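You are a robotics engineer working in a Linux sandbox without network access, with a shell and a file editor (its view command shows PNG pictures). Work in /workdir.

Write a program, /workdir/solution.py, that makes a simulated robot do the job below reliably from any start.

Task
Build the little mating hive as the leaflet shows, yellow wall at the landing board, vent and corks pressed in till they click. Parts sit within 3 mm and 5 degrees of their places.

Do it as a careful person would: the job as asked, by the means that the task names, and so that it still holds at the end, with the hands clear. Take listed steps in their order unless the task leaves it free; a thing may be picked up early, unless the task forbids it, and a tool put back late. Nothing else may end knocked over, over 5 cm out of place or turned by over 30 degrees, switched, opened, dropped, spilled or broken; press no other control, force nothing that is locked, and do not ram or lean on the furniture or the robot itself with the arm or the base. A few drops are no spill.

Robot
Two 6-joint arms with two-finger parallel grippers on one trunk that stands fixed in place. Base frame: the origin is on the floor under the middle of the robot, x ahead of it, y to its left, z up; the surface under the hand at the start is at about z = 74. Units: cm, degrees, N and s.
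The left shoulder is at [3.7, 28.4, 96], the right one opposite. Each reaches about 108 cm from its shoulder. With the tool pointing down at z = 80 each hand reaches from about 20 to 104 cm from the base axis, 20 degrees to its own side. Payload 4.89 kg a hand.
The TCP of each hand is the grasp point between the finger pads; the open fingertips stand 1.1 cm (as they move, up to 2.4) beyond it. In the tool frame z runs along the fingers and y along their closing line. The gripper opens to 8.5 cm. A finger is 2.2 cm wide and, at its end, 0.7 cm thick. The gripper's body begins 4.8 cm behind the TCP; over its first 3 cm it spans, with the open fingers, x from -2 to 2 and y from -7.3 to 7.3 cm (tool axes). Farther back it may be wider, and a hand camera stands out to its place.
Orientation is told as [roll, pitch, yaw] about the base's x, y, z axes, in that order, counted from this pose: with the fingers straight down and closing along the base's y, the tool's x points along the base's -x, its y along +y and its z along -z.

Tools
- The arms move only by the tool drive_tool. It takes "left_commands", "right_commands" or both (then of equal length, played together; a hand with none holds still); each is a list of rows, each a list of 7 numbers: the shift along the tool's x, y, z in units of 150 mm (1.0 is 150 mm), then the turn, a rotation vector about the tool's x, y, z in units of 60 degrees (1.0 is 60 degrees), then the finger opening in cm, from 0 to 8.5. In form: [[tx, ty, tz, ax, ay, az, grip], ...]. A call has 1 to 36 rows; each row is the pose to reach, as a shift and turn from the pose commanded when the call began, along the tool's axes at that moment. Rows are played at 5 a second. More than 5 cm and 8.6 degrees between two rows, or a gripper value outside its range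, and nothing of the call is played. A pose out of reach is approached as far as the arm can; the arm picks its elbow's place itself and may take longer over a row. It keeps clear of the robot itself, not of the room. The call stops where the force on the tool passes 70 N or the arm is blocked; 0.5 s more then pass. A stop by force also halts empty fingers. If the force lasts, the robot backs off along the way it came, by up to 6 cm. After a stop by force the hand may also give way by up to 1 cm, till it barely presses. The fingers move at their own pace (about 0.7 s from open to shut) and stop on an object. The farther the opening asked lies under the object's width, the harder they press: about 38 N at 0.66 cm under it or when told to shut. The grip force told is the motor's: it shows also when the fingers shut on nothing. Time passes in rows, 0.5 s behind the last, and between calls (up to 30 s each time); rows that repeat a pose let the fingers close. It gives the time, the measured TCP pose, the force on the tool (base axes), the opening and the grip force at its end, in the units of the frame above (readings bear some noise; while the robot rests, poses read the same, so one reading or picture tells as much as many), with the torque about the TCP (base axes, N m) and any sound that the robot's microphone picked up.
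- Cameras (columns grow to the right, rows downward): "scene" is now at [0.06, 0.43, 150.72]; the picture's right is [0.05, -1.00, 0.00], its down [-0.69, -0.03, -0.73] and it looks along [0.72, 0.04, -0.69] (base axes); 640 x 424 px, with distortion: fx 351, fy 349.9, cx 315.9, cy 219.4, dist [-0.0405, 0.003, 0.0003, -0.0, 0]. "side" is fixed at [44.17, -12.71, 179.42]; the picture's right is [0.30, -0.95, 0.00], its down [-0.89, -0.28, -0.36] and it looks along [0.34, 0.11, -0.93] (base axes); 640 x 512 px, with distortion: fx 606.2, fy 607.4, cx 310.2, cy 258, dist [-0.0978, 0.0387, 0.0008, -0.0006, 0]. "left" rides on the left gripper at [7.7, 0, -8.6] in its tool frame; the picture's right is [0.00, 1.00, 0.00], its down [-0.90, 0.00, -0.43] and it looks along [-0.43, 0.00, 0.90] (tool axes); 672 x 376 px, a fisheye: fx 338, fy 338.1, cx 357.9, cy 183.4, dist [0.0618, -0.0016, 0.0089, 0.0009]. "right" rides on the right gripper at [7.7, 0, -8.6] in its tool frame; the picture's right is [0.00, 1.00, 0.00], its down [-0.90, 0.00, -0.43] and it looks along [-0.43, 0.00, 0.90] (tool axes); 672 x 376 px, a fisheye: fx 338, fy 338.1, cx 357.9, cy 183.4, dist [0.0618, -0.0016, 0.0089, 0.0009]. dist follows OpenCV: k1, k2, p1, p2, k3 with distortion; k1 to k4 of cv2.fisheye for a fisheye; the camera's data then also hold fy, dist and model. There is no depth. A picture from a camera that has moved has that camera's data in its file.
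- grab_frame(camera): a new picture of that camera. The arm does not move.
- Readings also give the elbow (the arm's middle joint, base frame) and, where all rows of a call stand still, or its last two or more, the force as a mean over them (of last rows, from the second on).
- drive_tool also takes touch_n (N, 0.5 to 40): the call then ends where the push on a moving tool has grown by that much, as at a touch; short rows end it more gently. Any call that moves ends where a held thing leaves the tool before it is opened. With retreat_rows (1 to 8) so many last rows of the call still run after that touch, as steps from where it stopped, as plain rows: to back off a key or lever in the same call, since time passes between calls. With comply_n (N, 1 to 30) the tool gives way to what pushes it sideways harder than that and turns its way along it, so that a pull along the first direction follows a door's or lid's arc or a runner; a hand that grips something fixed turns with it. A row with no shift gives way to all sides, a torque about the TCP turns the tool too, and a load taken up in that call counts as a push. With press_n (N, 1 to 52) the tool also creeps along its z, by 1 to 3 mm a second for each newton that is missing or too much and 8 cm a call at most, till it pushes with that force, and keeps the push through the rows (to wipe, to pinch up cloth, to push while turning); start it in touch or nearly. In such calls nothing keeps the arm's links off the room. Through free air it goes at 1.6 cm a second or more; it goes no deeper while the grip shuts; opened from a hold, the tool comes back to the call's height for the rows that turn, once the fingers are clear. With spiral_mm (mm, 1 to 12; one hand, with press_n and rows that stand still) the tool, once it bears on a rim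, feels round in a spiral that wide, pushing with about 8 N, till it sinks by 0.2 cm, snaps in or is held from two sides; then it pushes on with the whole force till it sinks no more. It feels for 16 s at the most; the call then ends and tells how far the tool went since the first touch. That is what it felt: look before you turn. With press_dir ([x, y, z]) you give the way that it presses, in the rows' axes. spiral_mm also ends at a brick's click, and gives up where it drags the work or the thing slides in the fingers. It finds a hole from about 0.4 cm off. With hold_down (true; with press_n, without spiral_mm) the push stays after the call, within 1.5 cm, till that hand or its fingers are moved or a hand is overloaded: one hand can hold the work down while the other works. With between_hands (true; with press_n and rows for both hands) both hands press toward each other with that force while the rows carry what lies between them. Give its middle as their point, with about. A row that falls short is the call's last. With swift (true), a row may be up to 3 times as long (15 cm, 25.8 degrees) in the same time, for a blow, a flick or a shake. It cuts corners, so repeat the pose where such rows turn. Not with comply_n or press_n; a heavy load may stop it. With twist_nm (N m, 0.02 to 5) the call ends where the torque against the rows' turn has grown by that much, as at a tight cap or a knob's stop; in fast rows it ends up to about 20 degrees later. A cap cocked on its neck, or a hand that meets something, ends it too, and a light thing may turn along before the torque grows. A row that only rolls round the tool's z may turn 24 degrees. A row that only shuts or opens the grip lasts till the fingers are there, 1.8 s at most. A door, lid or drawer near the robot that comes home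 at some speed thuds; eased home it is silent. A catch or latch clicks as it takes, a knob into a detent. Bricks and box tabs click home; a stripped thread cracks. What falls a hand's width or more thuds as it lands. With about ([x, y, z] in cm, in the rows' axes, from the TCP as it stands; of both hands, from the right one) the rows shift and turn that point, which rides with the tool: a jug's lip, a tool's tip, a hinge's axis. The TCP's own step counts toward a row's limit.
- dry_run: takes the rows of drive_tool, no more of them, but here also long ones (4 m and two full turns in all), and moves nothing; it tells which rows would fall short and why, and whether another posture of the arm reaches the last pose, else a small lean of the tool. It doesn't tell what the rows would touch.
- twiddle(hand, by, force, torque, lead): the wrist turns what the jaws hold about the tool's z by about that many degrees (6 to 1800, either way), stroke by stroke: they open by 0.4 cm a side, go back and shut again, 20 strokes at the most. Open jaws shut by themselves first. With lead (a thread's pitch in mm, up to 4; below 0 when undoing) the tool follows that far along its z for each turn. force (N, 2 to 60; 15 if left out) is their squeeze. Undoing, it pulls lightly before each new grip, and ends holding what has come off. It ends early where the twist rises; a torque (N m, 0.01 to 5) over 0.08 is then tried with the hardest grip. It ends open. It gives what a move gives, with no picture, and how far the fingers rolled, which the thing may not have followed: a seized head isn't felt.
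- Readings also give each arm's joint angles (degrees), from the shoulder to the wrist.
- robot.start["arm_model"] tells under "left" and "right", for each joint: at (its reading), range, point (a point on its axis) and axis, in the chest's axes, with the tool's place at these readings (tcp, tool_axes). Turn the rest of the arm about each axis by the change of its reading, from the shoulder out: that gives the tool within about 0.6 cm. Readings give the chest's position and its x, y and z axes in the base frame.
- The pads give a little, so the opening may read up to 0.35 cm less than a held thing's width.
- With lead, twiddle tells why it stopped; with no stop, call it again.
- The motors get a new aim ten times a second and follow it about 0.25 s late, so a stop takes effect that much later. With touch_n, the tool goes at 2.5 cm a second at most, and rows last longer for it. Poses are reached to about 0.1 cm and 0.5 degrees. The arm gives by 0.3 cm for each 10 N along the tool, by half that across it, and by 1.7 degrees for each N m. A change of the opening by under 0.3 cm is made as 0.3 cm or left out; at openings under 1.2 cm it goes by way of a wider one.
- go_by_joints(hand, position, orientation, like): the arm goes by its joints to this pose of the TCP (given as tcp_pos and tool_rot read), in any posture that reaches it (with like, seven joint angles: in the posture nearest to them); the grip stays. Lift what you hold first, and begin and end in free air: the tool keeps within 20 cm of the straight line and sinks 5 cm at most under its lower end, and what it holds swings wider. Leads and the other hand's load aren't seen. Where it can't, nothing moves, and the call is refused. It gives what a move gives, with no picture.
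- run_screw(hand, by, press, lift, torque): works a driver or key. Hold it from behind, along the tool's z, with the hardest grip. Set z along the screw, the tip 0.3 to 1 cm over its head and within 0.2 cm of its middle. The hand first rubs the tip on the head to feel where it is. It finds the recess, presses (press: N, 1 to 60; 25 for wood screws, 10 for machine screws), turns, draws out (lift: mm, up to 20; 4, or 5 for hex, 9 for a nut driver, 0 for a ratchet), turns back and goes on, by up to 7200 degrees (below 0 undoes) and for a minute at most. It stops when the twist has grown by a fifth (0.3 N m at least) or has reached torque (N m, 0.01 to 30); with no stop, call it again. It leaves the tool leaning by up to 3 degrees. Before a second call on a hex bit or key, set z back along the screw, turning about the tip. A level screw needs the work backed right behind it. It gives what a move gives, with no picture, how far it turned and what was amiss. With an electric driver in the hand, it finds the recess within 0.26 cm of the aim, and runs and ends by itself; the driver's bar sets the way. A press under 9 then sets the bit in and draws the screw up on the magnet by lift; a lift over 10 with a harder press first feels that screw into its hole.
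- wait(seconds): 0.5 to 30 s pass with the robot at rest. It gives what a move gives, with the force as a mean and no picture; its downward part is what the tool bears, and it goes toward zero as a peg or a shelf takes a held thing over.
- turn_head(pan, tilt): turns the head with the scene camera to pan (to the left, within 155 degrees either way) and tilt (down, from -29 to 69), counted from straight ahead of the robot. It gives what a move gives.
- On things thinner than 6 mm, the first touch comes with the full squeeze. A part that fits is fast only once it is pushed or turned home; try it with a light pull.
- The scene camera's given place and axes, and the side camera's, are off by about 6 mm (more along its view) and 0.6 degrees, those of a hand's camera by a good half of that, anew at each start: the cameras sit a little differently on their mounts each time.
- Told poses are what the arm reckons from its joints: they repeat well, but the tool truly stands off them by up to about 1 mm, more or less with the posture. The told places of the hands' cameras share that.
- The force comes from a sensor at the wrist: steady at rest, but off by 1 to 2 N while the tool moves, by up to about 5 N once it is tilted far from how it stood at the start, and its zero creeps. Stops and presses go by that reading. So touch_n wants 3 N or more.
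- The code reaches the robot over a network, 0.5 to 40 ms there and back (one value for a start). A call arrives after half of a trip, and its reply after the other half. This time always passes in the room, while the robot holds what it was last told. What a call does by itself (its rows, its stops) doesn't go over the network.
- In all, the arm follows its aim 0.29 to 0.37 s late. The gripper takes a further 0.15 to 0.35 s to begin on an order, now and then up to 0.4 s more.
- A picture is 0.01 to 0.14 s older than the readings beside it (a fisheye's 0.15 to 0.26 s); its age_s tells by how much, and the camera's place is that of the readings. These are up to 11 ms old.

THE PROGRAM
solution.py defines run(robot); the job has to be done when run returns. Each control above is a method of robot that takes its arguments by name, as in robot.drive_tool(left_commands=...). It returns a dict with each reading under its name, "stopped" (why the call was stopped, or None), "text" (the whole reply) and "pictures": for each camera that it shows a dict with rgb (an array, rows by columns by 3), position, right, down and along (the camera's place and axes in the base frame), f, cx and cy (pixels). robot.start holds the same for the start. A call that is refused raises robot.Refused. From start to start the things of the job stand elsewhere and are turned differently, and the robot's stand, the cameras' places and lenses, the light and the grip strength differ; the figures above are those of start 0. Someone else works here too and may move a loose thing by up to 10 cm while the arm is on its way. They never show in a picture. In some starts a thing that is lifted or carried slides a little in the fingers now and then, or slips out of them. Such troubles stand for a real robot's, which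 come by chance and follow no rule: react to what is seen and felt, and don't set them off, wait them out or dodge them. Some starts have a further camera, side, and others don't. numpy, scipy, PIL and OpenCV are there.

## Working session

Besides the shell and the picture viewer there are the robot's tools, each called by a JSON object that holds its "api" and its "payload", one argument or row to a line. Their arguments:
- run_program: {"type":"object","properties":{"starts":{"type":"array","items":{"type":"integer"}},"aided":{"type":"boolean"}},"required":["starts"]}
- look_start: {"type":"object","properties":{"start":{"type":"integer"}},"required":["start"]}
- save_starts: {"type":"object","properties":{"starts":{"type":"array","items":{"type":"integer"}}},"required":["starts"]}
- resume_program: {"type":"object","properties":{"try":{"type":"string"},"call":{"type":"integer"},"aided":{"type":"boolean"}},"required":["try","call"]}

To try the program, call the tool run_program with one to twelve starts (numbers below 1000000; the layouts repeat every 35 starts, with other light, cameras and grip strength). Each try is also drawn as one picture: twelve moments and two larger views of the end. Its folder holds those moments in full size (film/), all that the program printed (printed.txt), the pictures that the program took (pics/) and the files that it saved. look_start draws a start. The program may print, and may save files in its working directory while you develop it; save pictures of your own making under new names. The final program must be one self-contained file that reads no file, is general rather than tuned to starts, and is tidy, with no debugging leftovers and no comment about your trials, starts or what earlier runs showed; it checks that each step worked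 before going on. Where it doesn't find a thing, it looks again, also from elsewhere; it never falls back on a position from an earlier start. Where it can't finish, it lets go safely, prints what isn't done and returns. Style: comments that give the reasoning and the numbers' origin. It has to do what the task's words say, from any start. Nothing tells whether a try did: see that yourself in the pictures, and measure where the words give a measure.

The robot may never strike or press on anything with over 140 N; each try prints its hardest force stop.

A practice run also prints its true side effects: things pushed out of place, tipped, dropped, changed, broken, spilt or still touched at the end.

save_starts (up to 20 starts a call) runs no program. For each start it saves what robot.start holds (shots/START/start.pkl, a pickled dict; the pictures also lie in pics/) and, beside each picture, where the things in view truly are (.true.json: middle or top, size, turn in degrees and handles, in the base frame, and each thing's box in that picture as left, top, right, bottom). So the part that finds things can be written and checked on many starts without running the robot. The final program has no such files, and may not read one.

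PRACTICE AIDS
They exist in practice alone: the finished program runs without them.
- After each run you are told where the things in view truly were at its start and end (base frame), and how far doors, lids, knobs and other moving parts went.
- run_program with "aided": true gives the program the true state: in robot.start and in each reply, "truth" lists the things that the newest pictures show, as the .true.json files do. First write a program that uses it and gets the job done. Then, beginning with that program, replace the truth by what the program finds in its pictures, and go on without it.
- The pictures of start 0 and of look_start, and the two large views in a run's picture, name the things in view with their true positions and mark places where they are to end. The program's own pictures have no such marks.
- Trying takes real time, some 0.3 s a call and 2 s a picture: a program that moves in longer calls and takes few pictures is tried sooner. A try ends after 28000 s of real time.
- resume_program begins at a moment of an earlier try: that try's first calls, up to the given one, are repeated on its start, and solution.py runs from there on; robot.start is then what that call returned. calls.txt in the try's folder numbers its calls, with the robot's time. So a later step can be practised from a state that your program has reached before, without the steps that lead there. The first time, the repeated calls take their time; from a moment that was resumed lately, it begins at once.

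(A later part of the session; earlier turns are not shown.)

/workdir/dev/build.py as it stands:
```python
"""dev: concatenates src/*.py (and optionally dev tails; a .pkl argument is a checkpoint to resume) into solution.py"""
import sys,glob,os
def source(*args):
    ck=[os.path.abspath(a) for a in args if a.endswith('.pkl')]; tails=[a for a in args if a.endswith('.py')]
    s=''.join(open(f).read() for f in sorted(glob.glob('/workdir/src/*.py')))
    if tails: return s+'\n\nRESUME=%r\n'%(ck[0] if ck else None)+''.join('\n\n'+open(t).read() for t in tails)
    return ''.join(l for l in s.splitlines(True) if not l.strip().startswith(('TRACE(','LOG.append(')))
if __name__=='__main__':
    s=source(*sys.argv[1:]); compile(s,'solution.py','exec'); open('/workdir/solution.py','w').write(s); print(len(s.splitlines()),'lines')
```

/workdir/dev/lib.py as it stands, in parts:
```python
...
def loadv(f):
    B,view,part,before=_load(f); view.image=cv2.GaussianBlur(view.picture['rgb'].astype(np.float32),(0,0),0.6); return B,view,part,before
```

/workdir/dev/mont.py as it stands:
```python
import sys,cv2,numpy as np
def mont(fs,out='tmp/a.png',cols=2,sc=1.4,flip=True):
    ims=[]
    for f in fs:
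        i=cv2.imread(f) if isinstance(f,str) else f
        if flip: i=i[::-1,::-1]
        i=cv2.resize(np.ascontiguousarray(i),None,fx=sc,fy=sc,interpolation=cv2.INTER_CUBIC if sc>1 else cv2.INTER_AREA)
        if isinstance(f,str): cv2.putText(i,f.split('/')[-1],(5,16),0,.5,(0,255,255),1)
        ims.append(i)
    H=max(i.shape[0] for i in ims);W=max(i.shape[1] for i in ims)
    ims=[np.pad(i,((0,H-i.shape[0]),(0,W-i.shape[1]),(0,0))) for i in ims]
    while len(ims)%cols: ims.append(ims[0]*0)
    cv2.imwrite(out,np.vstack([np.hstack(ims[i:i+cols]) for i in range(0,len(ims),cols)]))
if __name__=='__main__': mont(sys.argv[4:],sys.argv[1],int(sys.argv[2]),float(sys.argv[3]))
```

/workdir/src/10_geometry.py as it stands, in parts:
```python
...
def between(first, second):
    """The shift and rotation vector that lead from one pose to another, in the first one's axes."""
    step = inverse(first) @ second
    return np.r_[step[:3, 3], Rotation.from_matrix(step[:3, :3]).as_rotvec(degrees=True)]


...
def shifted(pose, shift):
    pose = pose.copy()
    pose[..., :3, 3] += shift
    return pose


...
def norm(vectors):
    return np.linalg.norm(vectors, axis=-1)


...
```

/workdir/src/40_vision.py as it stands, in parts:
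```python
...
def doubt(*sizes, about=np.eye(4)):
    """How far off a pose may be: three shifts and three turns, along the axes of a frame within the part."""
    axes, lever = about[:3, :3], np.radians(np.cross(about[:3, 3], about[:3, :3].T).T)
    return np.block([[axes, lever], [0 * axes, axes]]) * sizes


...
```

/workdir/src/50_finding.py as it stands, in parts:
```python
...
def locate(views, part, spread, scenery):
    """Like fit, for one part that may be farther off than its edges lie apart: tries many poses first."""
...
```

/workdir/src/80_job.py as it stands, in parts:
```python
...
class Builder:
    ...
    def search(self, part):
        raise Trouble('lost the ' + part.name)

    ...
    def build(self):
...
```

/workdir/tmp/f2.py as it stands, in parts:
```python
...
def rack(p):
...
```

{"api": "run_program", "payload": {
  "starts": [3,33],
  "aided": true
}}

```text
start 3: the program ran to its end; ended at 396 s after 189 calls; force stops 0; side effects: none; picture: runs/012_start3/film.png
truly, at the start (base frame, cm): hive floor middle [86.3, 3.8, 80.9], turned -96.0 degrees; yellow front wall middle [84.2, -15.3, 79.3], turned 180.0 degrees; white long wall middle [84.2, -11.1, 79.3], turned -180.0 degrees; end wall middle [77.8, -19.9, 79.3], turned -90.0 degrees; end wall middle [90.6, -19.9, 79.3], turned -90.0 degrees; comb frame middle [87.0, -26.8, 80.0], turned -90.0 degrees; comb frame middle [87.0, -30.4, 80.0], turned -90.0 degrees; comb frame middle [87.0, -34.0, 80.0], turned -90.0 degrees; comb frame middle [87.0, -37.6, 80.0], turned -90.0 degrees; queen excluder middle [75.8, -32.2, 79.4], turned 0.0 degrees; feeder tub middle [85.5, -48.7, 78.7], turned 144.0 degrees; entrance gate middle [65.2, -9.0, 77.2],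 turned -90.0 degrees; crown board middle [85.8, 26.8, 75.1], turned -2.0 degrees; hive roof middle [83.2, 46.4, 76.9], turned -175.0 degrees; vent insert middle [65.5, 18.5, 75.0], turned -12.0 degrees; cork stopper middle [62.5, 34.8, 75.0], turned -60.0 degrees
truly, at the end (base frame, cm): hive floor middle [64.6, 11.0, 80.9], turned -91.0 degrees; yellow front wall middle [60.0, 11.2, 80.4], turned -91.0 degrees; white long wall middle [71.8, 10.9, 80.4], turned -92.0 degrees; end wall middle [65.8, 0.5, 80.4], turned -91.0 degrees; end wall middle [66.3, 21.5, 80.4], turned -92.0 degrees; comb frame middle [87.0, -26.8, 80.0], turned -90.0 degrees; comb frame middle [87.0, -30.4, 80.0], turned -90.0 degrees; comb frame middle [87.0, -34.0, 80.0], turned -90.0 degrees; comb frame middle [87.0, -37.6, 80.0], turned -90.0 degrees; queen excluder middle [75.8, -32.2, 79.4], turned 0.0 degrees; feeder tub middle [85.5, -48.7, 78.7], turned 144.0 degrees; entrance gate middle [65.2, -9.0, 77.2], turned -90.0 degrees; crown board middle [85.8, 26.8, 75.1], turned -2.0 degrees; hive roof middle [83.2, 46.4, 76.9], turned -175.0 degrees; vent insert middle [66.2, 14.4, 75.9], turned -13.0 degrees; cork stopper middle [62.5, 34.8, 75.0], turned -60.0 degrees
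Not done: the left arm was stopped: stopped in row 6 (left hand): the held thing left the tool; the commanded pose is now the measured one

start 33: the program ran to its end; ended at 931 s after 476 calls; force stops 0; side effects: none; picture: runs/012_start33/film.png
truly, at the start (base frame, cm): hive floor middle [86.4, 13.3, 80.9], turned -86.0 degrees; yellow front wall middle [84.2, -5.3, 79.3], turned 180.0 degrees; white long wall middle [84.2, -1.1, 79.3], turned -180.0 degrees; end wall middle [77.8, -9.9, 79.3], turned -90.0 degrees; end wall middle [90.6, -9.9, 79.3], turned -90.0 degrees; comb frame middle [87.0, -16.8, 80.0], turned -90.0 degrees; comb frame middle [87.0, -20.4, 80.0], turned -90.0 degrees; comb frame middle [87.0, -24.0, 80.0], turned -90.0 degrees; comb frame middle [87.0, -27.6, 80.0], turned -90.0 degrees; queen excluder middle [75.8, -22.2, 79.4], turned 0.0 degrees; feeder tub middle [86.1, -36.8, 78.7], turned 124.0 degrees; entrance gate middle [65.2, 1.0, 77.2], turned -90.0 degrees; crown board middle [89.3, 33.7, 75.1], turned 2.0 degrees; hive roof middle [80.6, 54.1, 76.9], turned -5.0 degrees; vent insert middle [66.3, 41.7, 75.0], turned -1.0 degrees; cork stopper middle [64.0, 26.5, 75.0], turned -85.0 degrees
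truly, at the end (base frame, cm): hive floor middle [64.6, -25.3, 80.9], turned -91.0 degrees; yellow front wall middle [60.0, -25.4, 80.4], turned -91.0 degrees; white long wall middle [71.8, -25.6, 80.4], turned -91.0 degrees; end wall middle [66.0, -35.8, 80.4], turned -91.0 degrees; end wall middle [66.3, -14.8, 80.4], turned -91.0 degrees; comb frame middle [66.3, -17.3, 81.0], turned -91.0 degrees; comb frame middle [66.2, -20.4, 81.0], turned -91.0 degrees; comb frame middle [66.2, -23.6, 81.0], turned -91.0 degrees; comb frame middle [66.1, -26.9, 81.0], turned -91.0 degrees; queen excluder middle [66.0, -29.2, 80.4], turned 89.0 degrees; feeder tub middle [65.9, -32.8, 80.3], turned 89.0 degrees; entrance gate middle [59.7, -22.0, 78.4], turned -91.0 degrees; crown board middle [66.2, -25.4, 86.3], turned 89.0 degrees; hive roof middle [66.2, -25.5, 87.7], turned -91.0 degrees; vent insert middle [66.2, -22.0, 75.9], turned -3.0 degrees; cork stopper middle [66.3, -20.4, 86.3], turned -86.0 degrees
```

```bash
cd /workdir; grep -v "  free " runs/012_start3/log.txt | cut -c1-190 | tail -75
```

```text
 63   sight#63 floor  sup 0.69 hits 318 [-0.02  0.13 -0.01 -0.04  0.04 -0.35] TRUE-est [ 0.05 -0.09  0.09] yaw -0.5 tilt 0 (est 0.1) z [74.0, 87.8]
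 63   sight#63 vent  sup 0.68 hits 56 [ 0.04 -0.08  0.09  1.49  0.3   0.  ] TRUE-est [ 0.01 -0.02 -0.1 ] yaw -11.5 tilt 0 (est 1.5) z [74.9, 76.9]
 63 STEP 1 end wall t=153
 63 PLAN end wall (77.82 -19.92 74.38 y-179.9) right grip [0.   0.   8.83] tilt 0 drop 0 cost 0.2
 65   sight#65 end wall  sup 0.62 hits 52 [ 0.   -0.03  0.04 -0.    0.   -0.13] TRUE-est [0.02 0.02 0.08] yaw 0.1 tilt 0 (est 0.0) z [74.5, 84.1]
 69   sight#69 end wall held sup 0.55 hits 27 [-0.02 -0.02  0.03  0.01  0.08 -0.03] TRUE-est [ 0.02 -0.03  0.09] yaw -0.1 tilt 0 (est 0.4) z [74.5, 84.1]
 69    slid 0.70 35 [ 0.01 -0.02  0.26  0.01  0.37 -0.1 ]
 72   sight#72 end wall held sup 0.54 hits 27 [-0.02 -0.    0.04  0.    0.02  0.01] TRUE-est [ 0.06 -0.03  0.  ] yaw 0.5 tilt 0 (est 0.1) z [89.3, 99.0]
 72    slid 0.60 34 [ 0.35 -0.    0.14  0.01 -1.89  0.02]
 72   sight#72 floor  sup 0.77 hits 534 [ 0.02 -0.08  0.01 -0.04 -0.03 -0.09] TRUE-est [ 0.04 -0.02  0.09] yaw -0.4 tilt 0 (est 0.1) z [74.0, 87.8]
 75    moved 12.6 0
 82    moved 9.5 -6
 83    moved 0.4 -6
 86    bears -0.05 [ 1.66  0.27  4.8   3.87 13.04  0.01] -1.15 0.0 [0. 0.]
 89   sight#89 floor  sup 0.71 hits 500 [-0.02  0.02  0.06  0.07 -0.08  0.01] TRUE-est [ 0.07 -0.03  0.03] yaw -0.4 tilt 0 (est 0.0) z [74.0, 87.8]
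 89   sight#89 end wall  sup 0.73 hits 52 [ 0.   -0.01  0.33  0.01 -0.01  0.07] TRUE-est [-0.02 -0.04 -0.3 ] yaw -0.5 tilt 0 (est 0.0) z [75.6, 85.2]
 89 STEP 2 end wall t=195
 89 PLAN end wall (90.60 -19.91 74.40 y-0.0) right grip [-0.63  0.    9.03] tilt -15 drop 0 cost 1.0
 91   sight#91 end wall  sup 0.70 hits 68 [-0.15  0.02  0.12  0.    0.01  0.01] TRUE-est [ 0.14 -0.01 -0.03] yaw -0.0 tilt 0 (est 0.0) z [74.5, 84.1]
 95   sight#95 end wall held sup 0.78 hits 71 [ 0.03 -0.01  0.04 -0.19  0.03 -0.02] TRUE-est [ 0.2  -0.05 -0.03] yaw -0.1 tilt 0 (est 0.2) z [74.5, 84.1]
 95    slid 0.78 79 [ 0.02 -0.01  0.05 -0.2   0.05 -0.02]
 98   sight#98 end wall held sup 0.63 hits 57 [ 0.01  0.01 -0.01  0.04 -0.03 -0.04] TRUE-est [ 0.22 -0.02 -0.04] yaw 0.5 tilt 0 (est 0.2) z [89.2, 98.8]
 98    slid 0.66 66 [ 0.25  0.02  0.13  0.05 -1.98 -0.03]
 98   sight#98 floor  sup 0.74 hits 444 [-0.    0.02 -0.16  0.02  0.    0.02] TRUE-est [ 0.07 -0.04  0.19] yaw -0.4 tilt 0 (est 0.0) z [74.0, 87.8]
101    moved 12.6 0
105    bears 12.0 [-1.62 -0.09  4.59 -3.93 -7.04 -1.  ] 0.95 0.0 [0. 0.]
106    bears 12.0 [-1.95 -0.85  3.89 -2.04  3.98 -5.  ] 0.71 -0.05 [0.  0.1]
108    bears 11.85 [-1.43  1.03  4.23 -3.02  1.97  0.  ] 0.53 -0.1 [ 0.  -0.1]
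114    moved 9.05 0
115    moved 0.4 0
118    bears -0.05 [  0.64   0.47   4.78 -12.13  12.88   6.  ] -0.78 -0.15 [ 0.  -0.2]
121   sight#121 floor  sup 0.72 hits 527 [ 0.06  0.06  0.09  0.04  0.06 -0.44] TRUE-est [ 0.01 -0.1   0.11] yaw 0.0 tilt 0 (est 0.1) z [74.0, 87.8]
121   sight#121 end wall  sup 0.73 hits 45 [-0.    0.01  0.33 -0.02  0.13 -0.37] TRUE-est [-0.1   0.01 -0.24] yaw 0.4 tilt 0 (est 0.1) z [75.6, 85.2]
121 STEP 3 white wall t=259
121 PLAN white wall (84.21 -11.14 74.42 y-180.0) right grip [0.   0.   8.83] tilt 0 drop 0 cost 0.9
123   sight#123 white wall  sup 0.62 hits 106 [ 0.02 -0.03  0.05  0.   -0.03 -0.1 ] TRUE-est [-0.01 -0.01  0.02] yaw 0.1 tilt 0 (est 0.1) z [74.5, 84.1]
127   sight#127 white wall held sup 0.48 hits 39 [ 0.08 -0.01  0.01  0.   -0.16 -0.  ] TRUE-est [-0.03  0.06  0.04] yaw 0.1 tilt 0 (est 0.2) z [74.5, 84.1]
127    slid 0.65 56 [ 0.4  -0.01  0.09  0.02 -1.52 -0.02]
130   sight#130 white wall held sup 0.58 hits 46 [ 0.02  0.09  0.04 -0.02 -0.19  0.12] TRUE-est [-0.12 -0.05 -0.04] yaw -0.0 tilt 0 (est 0.1) z [89.4, 99.1]
130    slid 0.62 50 [ 0.22  0.09  0.03 -0.02 -1.36  0.11]
130   sight#130 floor  sup 0.72 hits 311 [-0.09 -0.04 -0.12  0.03 -0.12 -0.14] TRUE-est [ 0.11 -0.06  0.23] yaw 0.1 tilt 0 (est 0.1) z [74.0, 87.8]
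134    moved 12.6 0
137    bears 12.15 [  0.38   0.33   3.12  21.27 -12.56  13.  ] 0.3 0.0 [0. 0.]
138    bears 12.15 [ 2.89 -0.42  3.52 12.04 -1.75  3.99] -0.69 -0.05 [0.  0.1]
139    bears 12.15 [ 2.34 -1.54  2.7  -3.35 17.95 10.98] -1.45 0.0 [0.1 0.1]
140    bears 12.15 [ 1.62  0.69  2.62 19.79 10.39 -3.03] -0.96 0.05 [-0.1  0.1]
142    bears 12.0 [ 2.24 -0.4   3.1   7.56 22.15 -1.04] -1.38 0.1 [-0.2  0.1]
143    bears 12.0 [ 1.62 -0.77  2.95  7.59 21.18 14.96] -1.22 0.15 [0.  0.1]
149    moved 9.2 0
150    moved 0.4 0
151    bears 0.25 [ -0.4    0.     1.61   4.32 -15.91   2.02] 1.22 0.2 [0.2 0.1]
154   sight#154 floor  sup 0.70 hits 444 [ 0.04  0.07  0.15 -0.09 -0.08 -0.37] TRUE-est [ 0.09 -0.04  0.08] yaw 0.5 tilt 0 (est 0.1) z [74.0, 87.8]
154   sight#154 white wall  sup 0.64 hits 106 [ 0.2   0.05  0.15  0.23 -0.81 -0.17] TRUE-est [-0.14 -0.07 -0.07] yaw -0.3 tilt 0 (est 1.0) z [75.6, 85.2]
154 STEP 4 yellow wall t=331
154 PLAN yellow wall (84.21 -15.72 74.41 y180.0) right grip [0.   0.   8.83] tilt 0 drop 0 cost 0.2
156   sight#156 yellow wall  sup 0.62 hits 122 [-0.04 -0.04  0.03  0.02 -0.03  0.09] TRUE-est [0.05 0.02 0.06] yaw -0.1 tilt 0 (est 0.1) z [74.5, 84.1]
160   sight#160 yellow wall held sup 0.54 hits 50 [ 0.06  0.02  0.01  0.03 -0.17  0.07] TRUE-est [0.03 0.02 0.01] yaw 0.0 tilt 0 (est 0.3) z [74.5, 84.1]
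160    slid 0.64 60 [ 0.37  0.03  0.03  0.06 -1.72  0.02]
163   sight#163 yellow wall held sup 0.51 hits 51 [-0.    0.04  0.01  0.09 -0.12 -0.01] TRUE-est [ 0.   -0.08 -0.01] yaw -0.1 tilt 0 (est 0.3) z [89.3, 99.0]
163    slid 0.52 52 [ 0.03  0.05  0.11  0.1   0.08 -0.03]
163   sight#163 floor  sup 0.71 hits 314 [ 0.02 -0.01 -0.06 -0.04 -0.04 -0.07] TRUE-est [ 0.08 -0.03  0.13] yaw 0.6 tilt 0 (est 0.2) z [74.0, 87.8]
166    moved 12.6 0
173    moved 9.5 -6
174    moved 0.4 -6
177    bears -0.05 [ 0.76 -1.26  3.83  5.16 31.15  7.01] -1.01 0.0 [0. 0.]
180   sight#180 floor  sup 0.63 hits 391 [-0.05  0.02 -0.01 -0.03  0.05  0.06] TRUE-est [ 0.11 -0.06  0.14] yaw 0.5 tilt 0 (est 0.1) z [74.0, 87.8]
180   sight#180 yellow wall  sup 0.66 hits 131 [ 0.21  0.09  0.2   0.54 -0.57  0.03] TRUE-est [-0.13 -0.11 -0.06] yaw 0.5 tilt 0 (est 0.8) z [75.6, 85.2]
180 STEP 5 gate t=382
181 PLAN gate (65.22 -8.96 74.38 y-90.0) left grip [-0.   -1.51  5.65] tilt -17 drop 0 cost 1.0
183   sight#183 gate  sup 0.52 hits 64 [-0.01  0.06  0.01  0.    0.01  0.41] TRUE-est [ 0.05 -0.08  0.  ] yaw -0.4 tilt 0 (est 0.0) z [74.4, 80.0]
187   sight#187 gate held sup 0.69 hits 64 [-0.02 -0.04 -0.05 -0.08  0.02  0.02] TRUE-est [ 0.04 -0.07 -0.02] yaw -0.0 tilt 0 (est 0.0) z [74.4, 80.0]
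187    slid 0.68 63 [ 0.02 -0.31  0.05 -1.08 -0.02 -0.02]
189    SOUND ['heard: thud']
189    STOP stopped in row 6 (left hand): the held thing left the tool; the commanded pose is now the measured one
189 END t=399
```

View /workdir/runs/012_start33/film.png

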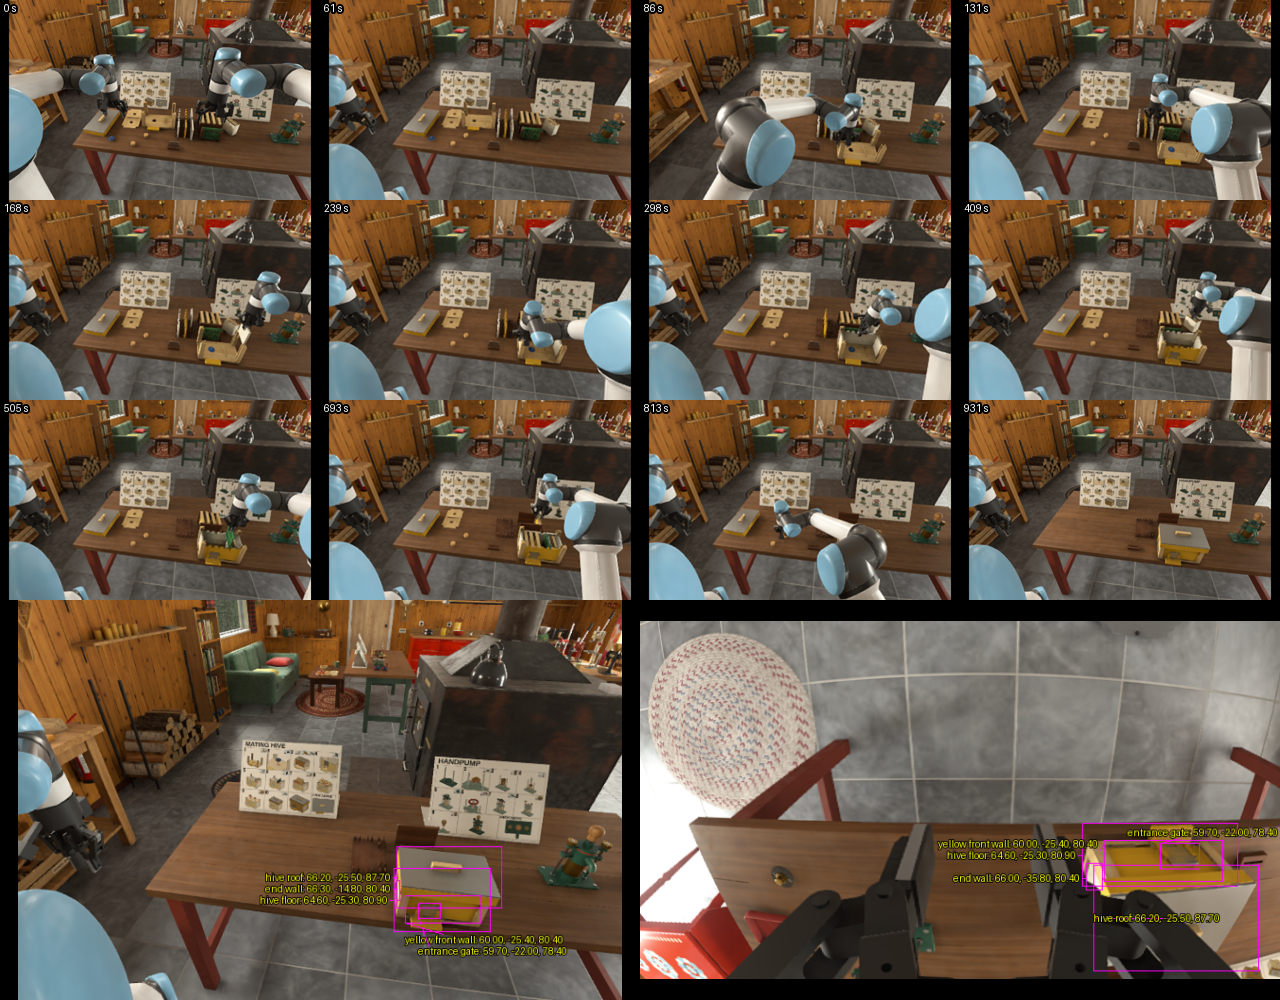

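```bash
cd /workdir; cat > dev/rep.py <<'E'
import sys,re
run,a,b=sys.argv[1],int(sys.argv[2]),int(sys.argv[3]); side=sys.argv[4] if len(sys.argv)>4 else None
for l in open(f'/workdir/runs/{run}/replies.txt'):
    m=re.match(r'(\d+) ',l)
    if not m or not a<=int(m[1])<=b: continue
    s=side or ('left' if 'left' in l.split('time_s')[0] else 'right')
    g=lambda k:(re.search(k+r': (\[[^\]]*\]|[\d.]+)',l) or [0,''])[1]
    print(l.split(' time_s')[0].strip().replace('drive_tool ','').replace('_commands','')[:60],g('time_s'),g(s+'_tcp_pos'),g(s+'_tool_rot'),'F',g(s+'_contact_force'),g(s+'_mean force'),'T',g(s+'_wrist_torque'),g(s+'_finger_gap'),g(s+'_grasp_force'),l.split('head pan')[-1].split('|',1)[-1].strip()[:150] if 'head pan' in l else '')
E
./py dev/rep.py 012_start3 184 189; grep -v "  free \|  moved " runs/012_start33/log.txt | sed -n '/STEP 5/,$p' | cut -c1-175 | sed 's/TRUE-est/T/; s/ hits//; s/(est /(/; s/   */ /g'
```

```text
184 {'left': 2} 387.4 [63.74, -8.95, 85.15] [0.0, -17.1, 0.0] F [0.0, -0.8, 0.0]  T [0.11, 0.02, 0.03] 6.99 0.0 , tilt: [2.9, 42.0]
185 {'left': 12, 'touch_n': 4} 390.5 [63.8, -8.98, 80.11] [0.0, -17.1, 0.0] F [0.3, -0.7, 1.1]  T [0.11, 0.12, 0.03] 6.99 0.1 , tilt: [2.9, 42.0]
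186 {'left': 1} 392.7 [63.79, -8.98, 80.12] [0.0, -17.1, 0.0] F [-0.1, -0.2, 1.0] [0.16, -0.33, 1.09] T [0.05, 0.05, 0.01] 5.36 37.4 , tilt: [2.9, 42.0]
187 grab_frame {'camera': 'left'} taken    F   T    
188 {'left': 4} 394.4 [63.78, -8.95, 83.12] [0.0, -17.1, 0.0] F [-0.2, -0.8, -0.2] [-0.3, -0.82, 0.03] T [0.12, -0.01, 0.02] 5.36 37.6 , tilt: [2.9, 42.0]
189 {'left': 18} 396.2 [63.77, -8.6, 96.83] [-0.2, -16.8, 0.0] F [-0.3, -1.0, -0.1]  T [0.15, -0.04, 0.03] 0.0 1.3 heard: thud | stopped in row 6 (left hand): the held thing left the tool; the commanded pose is now the measured one
166 STEP 5 gate t=360
166 PLAN gate (65.18 0.94 74.37 y-89.9) right grip [-0. -1.51 5.65] tilt -17 drop 0 cost 1.0
168 sight#168 gate sup 0.56 67 [-0.07 -0.01 -0.07 0. 0. -0.02] T [0.01 0.04 0.09] yaw -0.1 tilt 0 (0.0) z [74.4, 80.0]
172 sight#172 gate held sup 0.61 56 [-0.01 0. -0. -0.02 -0.06 0.05] T [0.08 0.01 0.06] yaw -0.1 tilt 0 (0.3) z [74.4, 80.0]
172 slid 0.63 57 [ 0.02 -0.46 0.13 -2.43 -0.08 0.03]
175 sight#175 gate held sup 0.61 90 [ 0. 0.02 -0.03 0.1 0.01 -0.01] T [0.1 0.01 0.07] yaw 0.4 tilt 0 (0.1) z [81.1, 86.7]
175 slid 0.60 92 [ 0. 0.03 -0.04 0.14 0.02 -0.02]
175 sight#175 floor sup 0.60 251 [ 0.05 -0.05 0.02 -0.01 -0.06 -0.02] T [ 0.02 -0.04 0.14] yaw 0.2 tilt 0 (0.1) z [74.0, 87.8]
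175 slides [array([-0.03, -0.01])]
189 bears -0.05 [ 0.71 -0.94 7.02 3.02 -0.94 1. ] -0.18 0.0 [0. 0.]
192 sight#192 floor sup 0.56 269 [-0.01 -0.02 0.02 0.04 -0.06 -0.03] T [ 0.03 -0.02 0.12] yaw 0.2 tilt 0 (0.2) z [74.0, 87.8]
192 sight#192 gate sup 0.58 62 [-0.09 -0.11 -0.23 -0.49 0.28 -0.33] T [0.1 0.04 0.37] yaw 0.5 tilt 0 (0.4) z [75.6, 81.2]
192 STEP 6 feeder t=410
192 PLAN feeder (86.06 -36.76 73.94 y-145.9) right grip [ 0. 0. 10.63] tilt 0 drop 0 cost 0.1
194 sight#194 feeder sup 0.52 91 [-0.11 -0.01 0.18 0. -0.05 -0.1 ] T [ 0.11 0.06 -0.12] yaw 0.0 tilt 0 (0.1) z [74.0, 83.4]
198 sight#198 feeder held sup 0.54 76 [-0.04 0.05 -0.02 0.06 -0.03 -0.01] T [ 0.09 0.02 -0.05] yaw 0.1 tilt 0 (0.3) z [74.0, 83.4]
198 slid 0.54 77 [-0.04 0.05 -0.05 0.06 -0.11 -0.01]
201 sight#201 feeder held sup 0.29 41 [ 0.07 -0.03 -0.04 0. -0.24 -0.02] T [ 0. 0.02 -0.74] yaw 0.2 tilt 0 (0.4) z [88.5, 98.0]
201 slid 0.58 80 [-0.04 -0.05 -0.72 -0.06 0.21 0.04]
201 sight#201 floor sup 0.62 457 [ 0.09 -0.02 -0. -0.08 -0. 0.07] T [-0.06 -0.01 0.12] yaw 0.1 tilt 0 (0.1) z [74.0, 87.8]
227 bears -0.0 [-0.38 -0.07 3.98 -0.92 -4.02 1.01] 0.48 0.0 [0. 0.]
230 sight#230 floor sup 0.58 469 [-0.04 -0.01 0.01 -0.1 0.02 -0.01] T [-0.02 -0.01 0.12] yaw 0.2 tilt 0 (0.1) z [74.0, 87.8]
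230 sight#230 feeder sup 0.62 95 [ 0.09 0.14 -0.24 0.74 -0.2 -0.19] T [-0.12 -0.12 0.35] yaw 0.3 tilt 0 (0.6) z [75.6, 85.0]
230 STEP 7 excluder t=472
230 PLAN excluder (75.78 -22.16 74.61 y-90.0) right grip [ 0. 0. 10.78] tilt 0 drop 0.5 cost 0.5
232 sight#232 excluder sup 0.65 61 [-0.18 0. 0.09 -0. -0. 0.09] T [ 0.22 0. -0.05] yaw -0.0 tilt 0 (0.1) z [74.7, 84.2]
236 sight#236 excluder held sup 0.43 28 [ 0.04 0.05 0.01 0.03 -0.01 -0.02] T [ 0.18 0. -0.06] yaw 0.0 tilt 0 (0.4) z [74.7, 84.2]
236 slid 0.64 41 [-0.66 0.07 0.49 0.03 3.02 -0.07]
239 sight#239 excluder held sup 0.55 38 [ 0.05 -0.06 0.02 -0.03 -0.09 0.02] T [ 0.11 0. -0.07] yaw 0.2 tilt 0 (0.1) z [86.7, 96.2]
239 slid 0.53 34 [-1.07 -0.07 0.78 -0.04 5.25 0.14]
239 sight#239 floor sup 0.61 596 [-0.02 0.01 -0.02 -0.05 0.03 -0.02] T [-0.01 -0.02 0.13] yaw 0.2 tilt 0 (0.2) z [74.0, 87.8]
239 slides [array([-0.05, 0.01]), array([ 0. , -0.01])]
250 bears 8.51 [ 0.28 -0.02 2.58 -0.33 -27.01 -2.04] 1.49 0.0 [0. 0.]
266 sight#266 floor sup 0.51 475 [-0.02 -0.01 0.01 -0.03 -0.01 0.05] T [ 0.01 -0.01 0.12] yaw 0.1 tilt 0 (0.2) z [74.0, 87.8]
266 sight#266 excluder sup 0.57 54 [-0.13 -0.01 0.25 0.01 -0.15 -0.05] T [ 0.1 0.03 -0.18] yaw 0.2 tilt 0 (0.1) z [75.7, 85.2]
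266 STEP 8 frame t=539
266 PLAN frame (87.02 -16.83 75.68 y0.2) right grip [0. 0. 9.82] tilt 0 drop 0.5 cost 1.0
268 sight#268 frame sup 0.67 66 [-0.1 0.09 0.15 0. 0.01 -0.22] T [ 0.08 -0.06 -0.03] yaw 0.0 tilt 0 (0.0) z [75.8, 84.2]
272 sight#272 frame held sup 0.71 57 [ 0.07 -0.01 0.04 -0. -0.05 -0.21] T [ 0.02 -0.06 -0.08] yaw -0.1 tilt 1 (0.3) z [75.8, 84.2]
272 slid 0.77 62 [ 0.11 -0.01 0.21 -0. -0.37 -0.27]
275 sight#275 frame held sup 0.66 53 [ 0.02 -0.01 0.01 -0.01 -0.04 0.02] T [ 0. -0.05 -0.08] yaw -0.1 tilt 1 (0.3) z [86.6, 95.0]
275 slid 0.66 60 [-0.34 -0. 0.18 -0.01 2.24 -0.08]
275 sight#275 floor sup 0.53 509 [-0. -0.02 0.01 -0.01 0.07 0.06] T [0. 0.01 0.11] yaw 0.1 tilt 0 (0.2) z [74.0, 87.8]
275 slides [array([-0.04, -0. ]), array([0.01, 0.01])]
292 bears 0.4 [-1.15 0.1 4.41 2.92 3.07 3.01] 0.3 0.0 [0. 0.]
295 sight#295 floor sup 0.51 503 [-0.04 -0.02 0. -0.06 0.11 0.05] T [0.03 0.02 0.11] yaw 0.0 tilt 0 (0.2) z [74.0, 87.8]
295 sight#295 frame sup 0.79 67 [-0.05 0. 0.54 -0. -0.17 0.19] T [ 0.13 -0. -0.44] yaw -0.2 tilt 0 (0.1) z [76.8, 85.2]
295 STEP 9 frame t=590
295 PLAN frame (87.02 -20.42 75.68 y0.2) right grip [0. 0. 9.82] tilt 0 drop 0.5 cost 0.8
297 sight#297 frame sup 0.62 61 [-0.04 0.07 0.1 0. 0.01 -0.2 ] T [ 0.02 -0.05 0.01] yaw 0.0 tilt 0 (0.0) z [75.8, 84.2]
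301 sight#301 frame held sup 0.57 42 [-0.02 -0.03 0.06 -0.02 0.06 -0.03] T [0.03 0. 0.03] yaw -0.1 tilt 0 (0.3) z [75.8, 84.2]
301 slid 0.79 66 [-0.23 -0.03 0.22 -0.02 1.47 -0.04]
304 sight#304 frame held sup 0.68 54 [0.02 0.04 0.06 0.02 0.02 0.01] T [ 0.04 0.01 -0.07] yaw -0.1 tilt 0 (0.5) z [86.6, 95.1]
304 slid 0.81 68 [-0.22 0.04 0.18 0.02 1.5 -0.04]
304 sight#304 floor sup 0.53 539 [-0.04 -0.04 0.01 -0.06 0.04 0.03] T [0.06 0.05 0.1 ] yaw -0.0 tilt 0 (0.3) z [74.0, 87.8]
304 slides [array([-0.03, 0. ]), array([-0.02, -0. ])]
324 sight#324 floor sup 0.50 509 [-0.01 0.04 0.01 -0. 0.12 -0.01] T [0.06 0.02 0.09] yaw -0.0 tilt 0 (0.4) z [74.0, 87.8]
324 sight#324 frame sup 0.78 71 [-0.1 -0.01 0.53 0.01 -0.25 0.11] T [ 0.05 -0.12 -0.45] yaw -0.1 tilt 0 (0.3) z [76.8, 85.2]
324 STEP 10 frame t=633
324 PLAN frame (86.99 -23.98 75.68 y-179.9) right grip [0. 0. 9.82] tilt 0 drop 0.5 cost 0.7
326 sight#326 frame sup 0.64 63 [ 0.05 -0.03 0.1 0. -0.01 -0.17] T [-0.06 0.06 0.02] yaw 0.0 tilt 0 (0.0) z [75.8, 84.2]
330 sight#330 frame held sup 0.71 56 [-0.03 0.01 0.06 0. -0.03 -0.04] T [-0.02 0.1 -0.04] yaw -0.1 tilt 0 (0.1) z [75.8, 84.2]
330 slid 0.78 65 [ 0.22 0. 0.15 0. -1.6 -0.04]
333 sight#333 frame held sup 0.76 61 [ 0.01 -0.03 0.05 -0.01 -0.06 -0.02] T [ 0.02 0.09 -0.15] yaw -0.1 tilt 0 (0.4) z [86.6, 95.1]
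333 slid 0.81 68 [ 0.32 -0.03 0.14 -0.01 -1.11 -0.02]
333 sight#333 floor sup 0.55 652 [-0.02 0.01 0. 0.02 0.04 -0.03] T [0.07 0.01 0.09] yaw 0.0 tilt 0 (0.4) z [74.0, 87.8]
333 slides [array([-0.02, -0. ]), array([ 0.03, -0.01])]
353 sight#353 floor sup 0.45 500 [ 0.05 -0. -0.01 -0.07 -0.02 0.01] T [0.03 0.01 0.1 ] yaw 0.0 tilt 0 (0.4) z [74.0, 87.8]
353 sight#353 frame sup 0.80 70 [-0.3 -0.02 0.53 0.02 -0.15 -0.29] T [ 0.39 -0.08 -0.43] yaw 0.3 tilt 0 (0.4) z [76.8, 85.2]
353 STEP 11 frame t=680
353 PLAN frame (86.99 -27.55 75.70 y-0.1) right grip [0. 0. 9.82] tilt 0 drop 0.5 cost 0.3
355 sight#355 frame sup 0.65 65 [-0.05 -0. 0.12 -0. 0.01 0.13] T [ 0.06 -0.04 -0.02] yaw 0.0 tilt 0 (0.0) z [75.8, 84.2]
359 sight#359 frame held sup 0.71 56 [ 0.07 -0.02 0.06 -0.01 -0.01 -0.06] T [ 0.01 0.02 -0.08] yaw -0.1 tilt 0 (0.3) z [75.8, 84.2]
359 slid 0.77 60 [ 0.1 -0.03 0.22 -0.02 -0.24 -0.1 ]
362 sight#362 frame held sup 0.77 60 [-0. 0.02 0.04 0.01 0.02 -0. ] T [ 0.03 -0.05 -0.1 ] yaw -0.0 tilt 1 (0.7) z [86.5, 95.0]
362 slid 0.80 63 [ 0.02 0.02 0.17 0.01 -0.21 -0.01]
362 sight#362 floor sup 0.53 656 [ 0.02 0.01 0.03 0.04 -0.09 -0.09] T [0.02 0. 0.07] yaw 0.1 tilt 0 (0.4) z [74.0, 87.8]
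362 slides [array([-0.04, -0. ]), array([ 0.05, -0.01])]
382 sight#382 floor sup 0.48 534 [ 0.04 0.02 -0.07 -0.08 0.25 0.22] T [-0.06 -0.02 0.15] yaw -0.1 tilt 0 (0.6) z [74.0, 87.8]
382 sight#382 frame sup 0.70 69 [-0.22 -0.06 0.35 0.03 0.96 -0.21] T [ 0.15 -0.06 -0.18] yaw 0.1 tilt 0 (1.4) z [76.8, 85.2]
382 STEP 12 crown board t=731
383 PLAN crown board (89.17 33.69 73.94 y1.5) left grip [-0. 0.63 3.47] tilt -15 drop 0 cost 1.2
385 sight#385 crown board sup 0.86 346 [-0.09 -0.09 0.06 -0.01 -0.15 0.08] T [0.22 0.1 0. ] yaw 0.4 tilt 0 (0.1) z [74.0, 76.2]
389 sight#389 crown board held sup 0.74 233 [-0.14 -0.04 -0.04 0.15 -0.13 -0.11] T [ 0.18 0.1 -0. ] yaw 0.4 tilt 0 (0.2) z [74.0, 76.2]
389 slid 0.75 236 [-0.14 -0.04 -0.05 0.19 -0.13 -0.11]
392 sight#392 crown board held sup 0.65 206 [ 0.14 0.08 -0.03 0.1 -0.03 0.05] T [0. 0.03 0.06] yaw 0.1 tilt 0 (0.7) z [89.2, 91.5]
392 slid 0.65 207 [ 0.14 0.08 -0.03 0.11 -0.03 0.05]
392 sight#392 floor sup 0.53 191 [-0.04 -0.1 0.05 0.01 0.02 0.02] T [-0.02 0.08 0.1 ] yaw -0.1 tilt 0 (0.6) z [74.0, 87.8]
400 bears 2.4 [ 1.01 -0.37 2.68 7.85 10.12 -0.13] -0.47 0.0 [0. 0.]
401 bears 2.4 [ 0.74 -2.22 2.84 -1.17 9.97 -2.05] -0.41 0.05 [0.1 0. ]
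410 bears -0.05 [-0.04 0.34 1.78 -6.96 -4.12 -1.92] 0.22 0.1 [-0.1 0. ]
413 sight#413 floor sup 0.64 480 [ 0.03 0.05 0.09 -0.01 -0.24 0.14] T [-0.02 0.03 0. ] yaw -0.3 tilt 0 (0.4) z [74.0, 87.8]
413 sight#413 crown board sup 0.73 278 [-0.02 0. 0.01 0.11 -0.15 0.37] T [ 0.06 -0.01 0. ] yaw 0.4 tilt 0 (0.3) z [85.2, 87.4]
413 STEP 13 cork t=800
414 PLAN cork (72.29 19.85 73.89 y0.0) right grip [-0.61 0. 3.27] tilt -15 drop 0 cost 0.8
416 sight#416 cork sup 0.70 58 [-0.02 0.06 0. -0. 0. 0. ] T [-8.27 6.59 0.11] yaw 5.0 tilt 0 (0.0) z [74.0, 76.0]
420 sight#420 cork held sup 0.40 31 [-0. -0. -0. -0. -0.01 -0. ] T [-8.28 6.64 0.06] yaw 4.7 tilt 0 (0.3) z [74.0, 76.0]
420 slid 0.42 33 [ 0.17 -0.01 -0.12 -0. -2.56 -0. ]
423 sight#423 cork held sup 0.36 28 [ 0.02 -0. 0. -0. -0. -0. ] T [ -2.73 56.87 -13.51] yaw 5.5 tilt 0 (0.3) z [74.0, 76.0]
423 slid 0.41 32 [ 0.17 0. -0.11 -0. 0.15 0. ]
423 sight#423 floor sup 0.53 343 [ 0.05 0.07 -0.09 0.15 -0.14 -0.12] T [-0.06 -0.02 0.1 ] yaw -0.2 tilt 0 (0.2) z [74.0, 87.8]
425 lowered 0.13
426 SOUND ['heard: snap']
426 ['time_s: 829.4', 'right_contact_force: [-10.8, -1.7, 50.1]', 'right_mean force: [-9.14, -1.72, 40.41]', 'right_finger_gap: 2.97', 'right_grasp_force: 41.9', 'heard: sn
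426 pressed -0.01
429 sight#429 floor sup 0.55 391 [-0.03 0.02 0.01 0.06 -0.07 0.13] T [-0.02 -0.03 0.09] yaw -0.3 tilt 0 (0.2) z [74.0, 87.8]
429 sight#429 cork sup 0.46 21 [-0.01 -0.09 0.04 0.1 -0.18 0. ] T [-56.83 -2.68 -11.09] yaw 5.7 tilt 0 (0.2) z [74.0, 76.0]
429 STEP 14 cork t=847
430 PLAN cork (64.02 26.48 73.90 y-0.0) left grip [-0.53 0.3 3.27] tilt -15 drop 0 cost 0.8
432 sight#432 cork sup 0.67 57 [-0.03 -0.07 0.04 0. 0. 0. ] T [0.01 0.08 0.06] yaw 5.0 tilt 0 (0.0) z [74.0, 76.0]
436 sight#436 cork held sup 0.37 28 [-0.04 0.01 -0.08 0.04 0.08 -0. ] T [ 0.04 -0.01 0.01] yaw 5.0 tilt 0 (0.2) z [74.0, 76.0]
436 slid 0.44 33 [ 0.12 -0.07 -0.23 -0.43 -0.73 -0. ]
439 sight#439 cork held sup 0.46 35 [-0.02 -0.01 -0.04 -0.01 0.03 -0. ] T [0.05 0. 0.02] yaw 5.0 tilt 0 (0.2) z [87.5, 89.5]
439 slid 0.46 34 [-0.01 -0.02 -0.06 0.92 1.65 -0.01]
439 sight#439 floor sup 0.52 321 [ 0.02 -0.1 0.1 -0.05 0.02 -0.08] T [-0.04 0.06 -0.01] yaw -0.2 tilt 0 (0.2) z [74.0, 87.8]
441 lowered 0.05
442 SOUND ['heard: snap']
442 ['time_s: 863.0', 'left_contact_force: [-4.0, 7.3, 49.6]', 'left_mean force: [-3.11, 5.33, 37.66]', 'left_finger_gap: 2.97', 'left_grasp_force: 42.3', 'heard: snap']
442 pressed -0.27
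445 sight#445 floor sup 0.51 323 [-0.01 0.05 0.03 0.17 0.08 -0.21] T [-0.04 0.03 -0.04] yaw 0.0 tilt 0 (0.1) z [74.0, 87.8]
445 sight#445 cork sup 0.47 22 [-0.03 -0.04 0.03 -0.23 0.09 -0. ] T [ 0.05 0.17 -0.07] yaw 5.0 tilt 0 (0.3) z [85.3, 87.3]
445 STEP 15 roof t=889
445 PLAN roof (80.51 54.00 74.05 y-5.1) left grip [-0.63 0. 6.57] tilt -15 drop 0 cost 1.2
447 sight#447 roof sup 0.76 165 [-0.13 0.05 0.09 0. 0.02 -0.06] T [ 0.21 0.07 -0.15] yaw 0.1 tilt 0 (0.2) z [74.0, 79.8]
451 sight#451 roof held sup 0.74 112 [ 0. -0.02 -0.09 -0.05 0.06 0.12] T [ 0.23 0.06 -0.06] yaw 0.3 tilt 0 (0.2) z [74.0, 79.8]
451 slid 0.74 120 [ 0.02 -0.02 -0.1 -0.03 0.12 0.12]
454 sight#454 roof held sup 0.56 84 [ 0. -0.13 -0. -0.13 0.13 0.01] T [ 0.26 0.13 -0.08] yaw 0.2 tilt 0 (0.5) z [89.1, 95.1]
454 slid 0.58 92 [ 0.1 -0.13 -0.01 -0.08 0.2 0.03]
454 sight#454 floor sup 0.00 0 [ 0. 0. 0. -0. -0. -0.] T [-0.04 0.03 -0.04] yaw 0.0 tilt 0 (0.1) z [74.0, 87.8]
463 bears 2.7 [-0.58 -0.69 1.9 6.53 26.11 7.03] -0.94 0.0 [0. 0.]
464 bears 2.7 [ 0.34 -1.86 2.97 -8.4 20.85 15. ] -0.63 -0.05 [0.1 0. ]
472 bears 0.1 [-0.22 -0.49 2.24 5.05 -3.92 7.01] 0.19 -0.1 [-0.1 0. ]
475 sight#475 floor sup 0.64 137 [ 0.06 -0.01 0.25 0.04 0.01 0.03] T [-0.1 0.04 -0.29] yaw -0.0 tilt 0 (0.1) z [74.0, 87.8]
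475 sight#475 roof sup 0.64 138 [ 0. -0. 0.01 0.15 0.09 0.04] T [ 0.05 0.15 -0.1 ] yaw -0.1 tilt 0 (0.3) z [84.8, 90.6]
476 END t=979
```

```bash
cd /workdir
cat > tmp/s1.py <<'E'
from lib import *
rng=np.random.default_rng(0)
for f in sorted(glob.glob('runs/012_start33/v*.pkl')):
    B,view,part,before=loadv(f)
    if part.arm: continue
    if part.name=='floor' and rng.random()<0.6: continue
    true=part.pose; sp=doubt(0.6,0.6,0.03,0.1,0.1,0.1 if part.shape.round else 3); out=[]
    locate([view],part,sp,B.bench.scenery); s0,h0=part.support,part.hits
    for k in range(5):
        a=rng.uniform(0,7); r=[1.5,2.5,4,6,9][k]
        part.pose=shifted(true,[r*np.cos(a),r*np.sin(a),0]); locate([view],part,sp,B.bench.scenery)
        out.append('%.2f%s'%(part.support,'*' if norm(between(true,part.pose)[:2])<.3 else ' '))
    print(f[-24:].split('/')[-1][:-4].ljust(18),'%.2f %3d'%(s0,h0),*out)
E
time ./py tmp/s1.py
```

```text
v021_floor         0.75 560 0.34  0.28  0.31  0.15  0.30 
v033_floor         0.78 613 0.37  0.17  0.24  0.18  0.27 
v035_vent          0.59  66 0.13  0.12  0.04  0.15  0.08 
v048_vent          0.57  55 0.17  0.09  0.17  0.09  0.05 
v051_end_wall      0.53  44 0.27  0.20  0.51  0.35  0.25 
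v058_floor         0.75 526 0.69* 0.31  0.20  0.12  0.07 
v088_end_wall      0.79  56 0.30  0.71  0.62  0.22  0.10 
v090_end_wall      0.61  60 0.23  0.06  0.20  0.21  0.23 
v114_end_wall      0.76  51 0.33  0.37  0.32  0.09  0.15 
v114_floor         0.69 528 0.32  0.20  0.12  0.09  0.12 
v117_white_wall    0.57  85 0.26  0.20  0.24  0.02  0.05 
v141_white_wall    0.70 103 0.55  0.65  0.23  0.05  0.28 
v143_yellow_wall   0.58 111 0.22  0.47  0.49  0.08  0.08 
v166_floor         0.55 342 0.20  0.12  0.13  0.10  0.07 
v166_yellow_wall   0.59 121 0.30  0.24  0.15  0.07  0.07 
v168_gate          0.56  67 0.30  0.10  0.23  0.26  0.06 
v192_floor         0.56 270 0.26  0.23  0.10  0.07  0.13 
v192_gate          0.53  26 0.00  0.23  0.12  0.00  0.37 
v194_feeder        0.53  91 0.34  0.35  0.18  0.14  0.12 
v201_floor         0.63 456 0.35  0.17  0.12  0.10  0.07 
v230_feeder        0.62  94 0.43  0.49  0.32  0.18  0.08 
v232_excluder      0.65  61 0.41  0.15  0.24  0.29  0.21 
v239_floor         0.61 598 0.26  0.16  0.16  0.09  0.08 
v266_excluder      0.57  54 0.41  0.34  0.08  0.17  0.18 
v266_floor         0.51 473 0.27  0.17  0.09  0.12  0.07 
v268_frame         0.67  66 0.30  0.50  0.37  0.18  0.35 
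v295_floor         0.52 507 0.30  0.16  0.13  0.15  0.10 
v295_frame         0.77  77 0.34  0.70  0.20  0.23  0.26 
v297_frame         0.62  61 0.54  0.44  0.26  0.06  0.44 
v324_frame         0.78  77 0.66  0.60  0.22  0.26  0.41 
v326_frame         0.64  63 0.28  0.28  0.36  0.29  0.01 
v333_floor         0.55 652 0.32  0.20  0.20  0.12  0.13 
v353_floor         0.45 501 0.24  0.18  0.13  0.17  0.13 
v353_frame         0.77  76 0.32  0.48  0.23  0.14  0.44 
v355_frame         0.66  65 0.54  0.27  0.46  0.05  0.04 
v382_frame         0.68  71 0.43  0.52  0.60  0.47  0.27 
v385_crown_board   0.86 348 0.40  0.12  0.06  0.06  0.08 
v413_crown_board   0.73 276 0.75* 0.25  0.09  0.13  0.10 
v416_cork          0.70  58 0.24  0.10  0.08  0.05  0.06 
v429_cork          0.46  21 0.09  0.11  0.03  0.11  0.04 
v432_cork          0.67  57 0.22  0.06  0.04  0.06  0.07 
v445_cork          0.48  22 0.07  0.19  0.14  0.25  0.09 
v445_floor         0.51 328 0.23  0.24  0.13  0.19  0.14 
v447_roof          0.75 164 0.73* 0.28  0.10  0.08  0.22 
v454_floor         0.00   0 0.00  0.00  0.00  0.24  0.52 
v475_floor         0.64 138 0.18  0.22  0.31  0.06  0.33 
v475_roof          0.65 139 0.42  0.42  0.25  0.08  0.42 
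real	0m44.774s
user	0m42.758s
sys	0m2.280s
```

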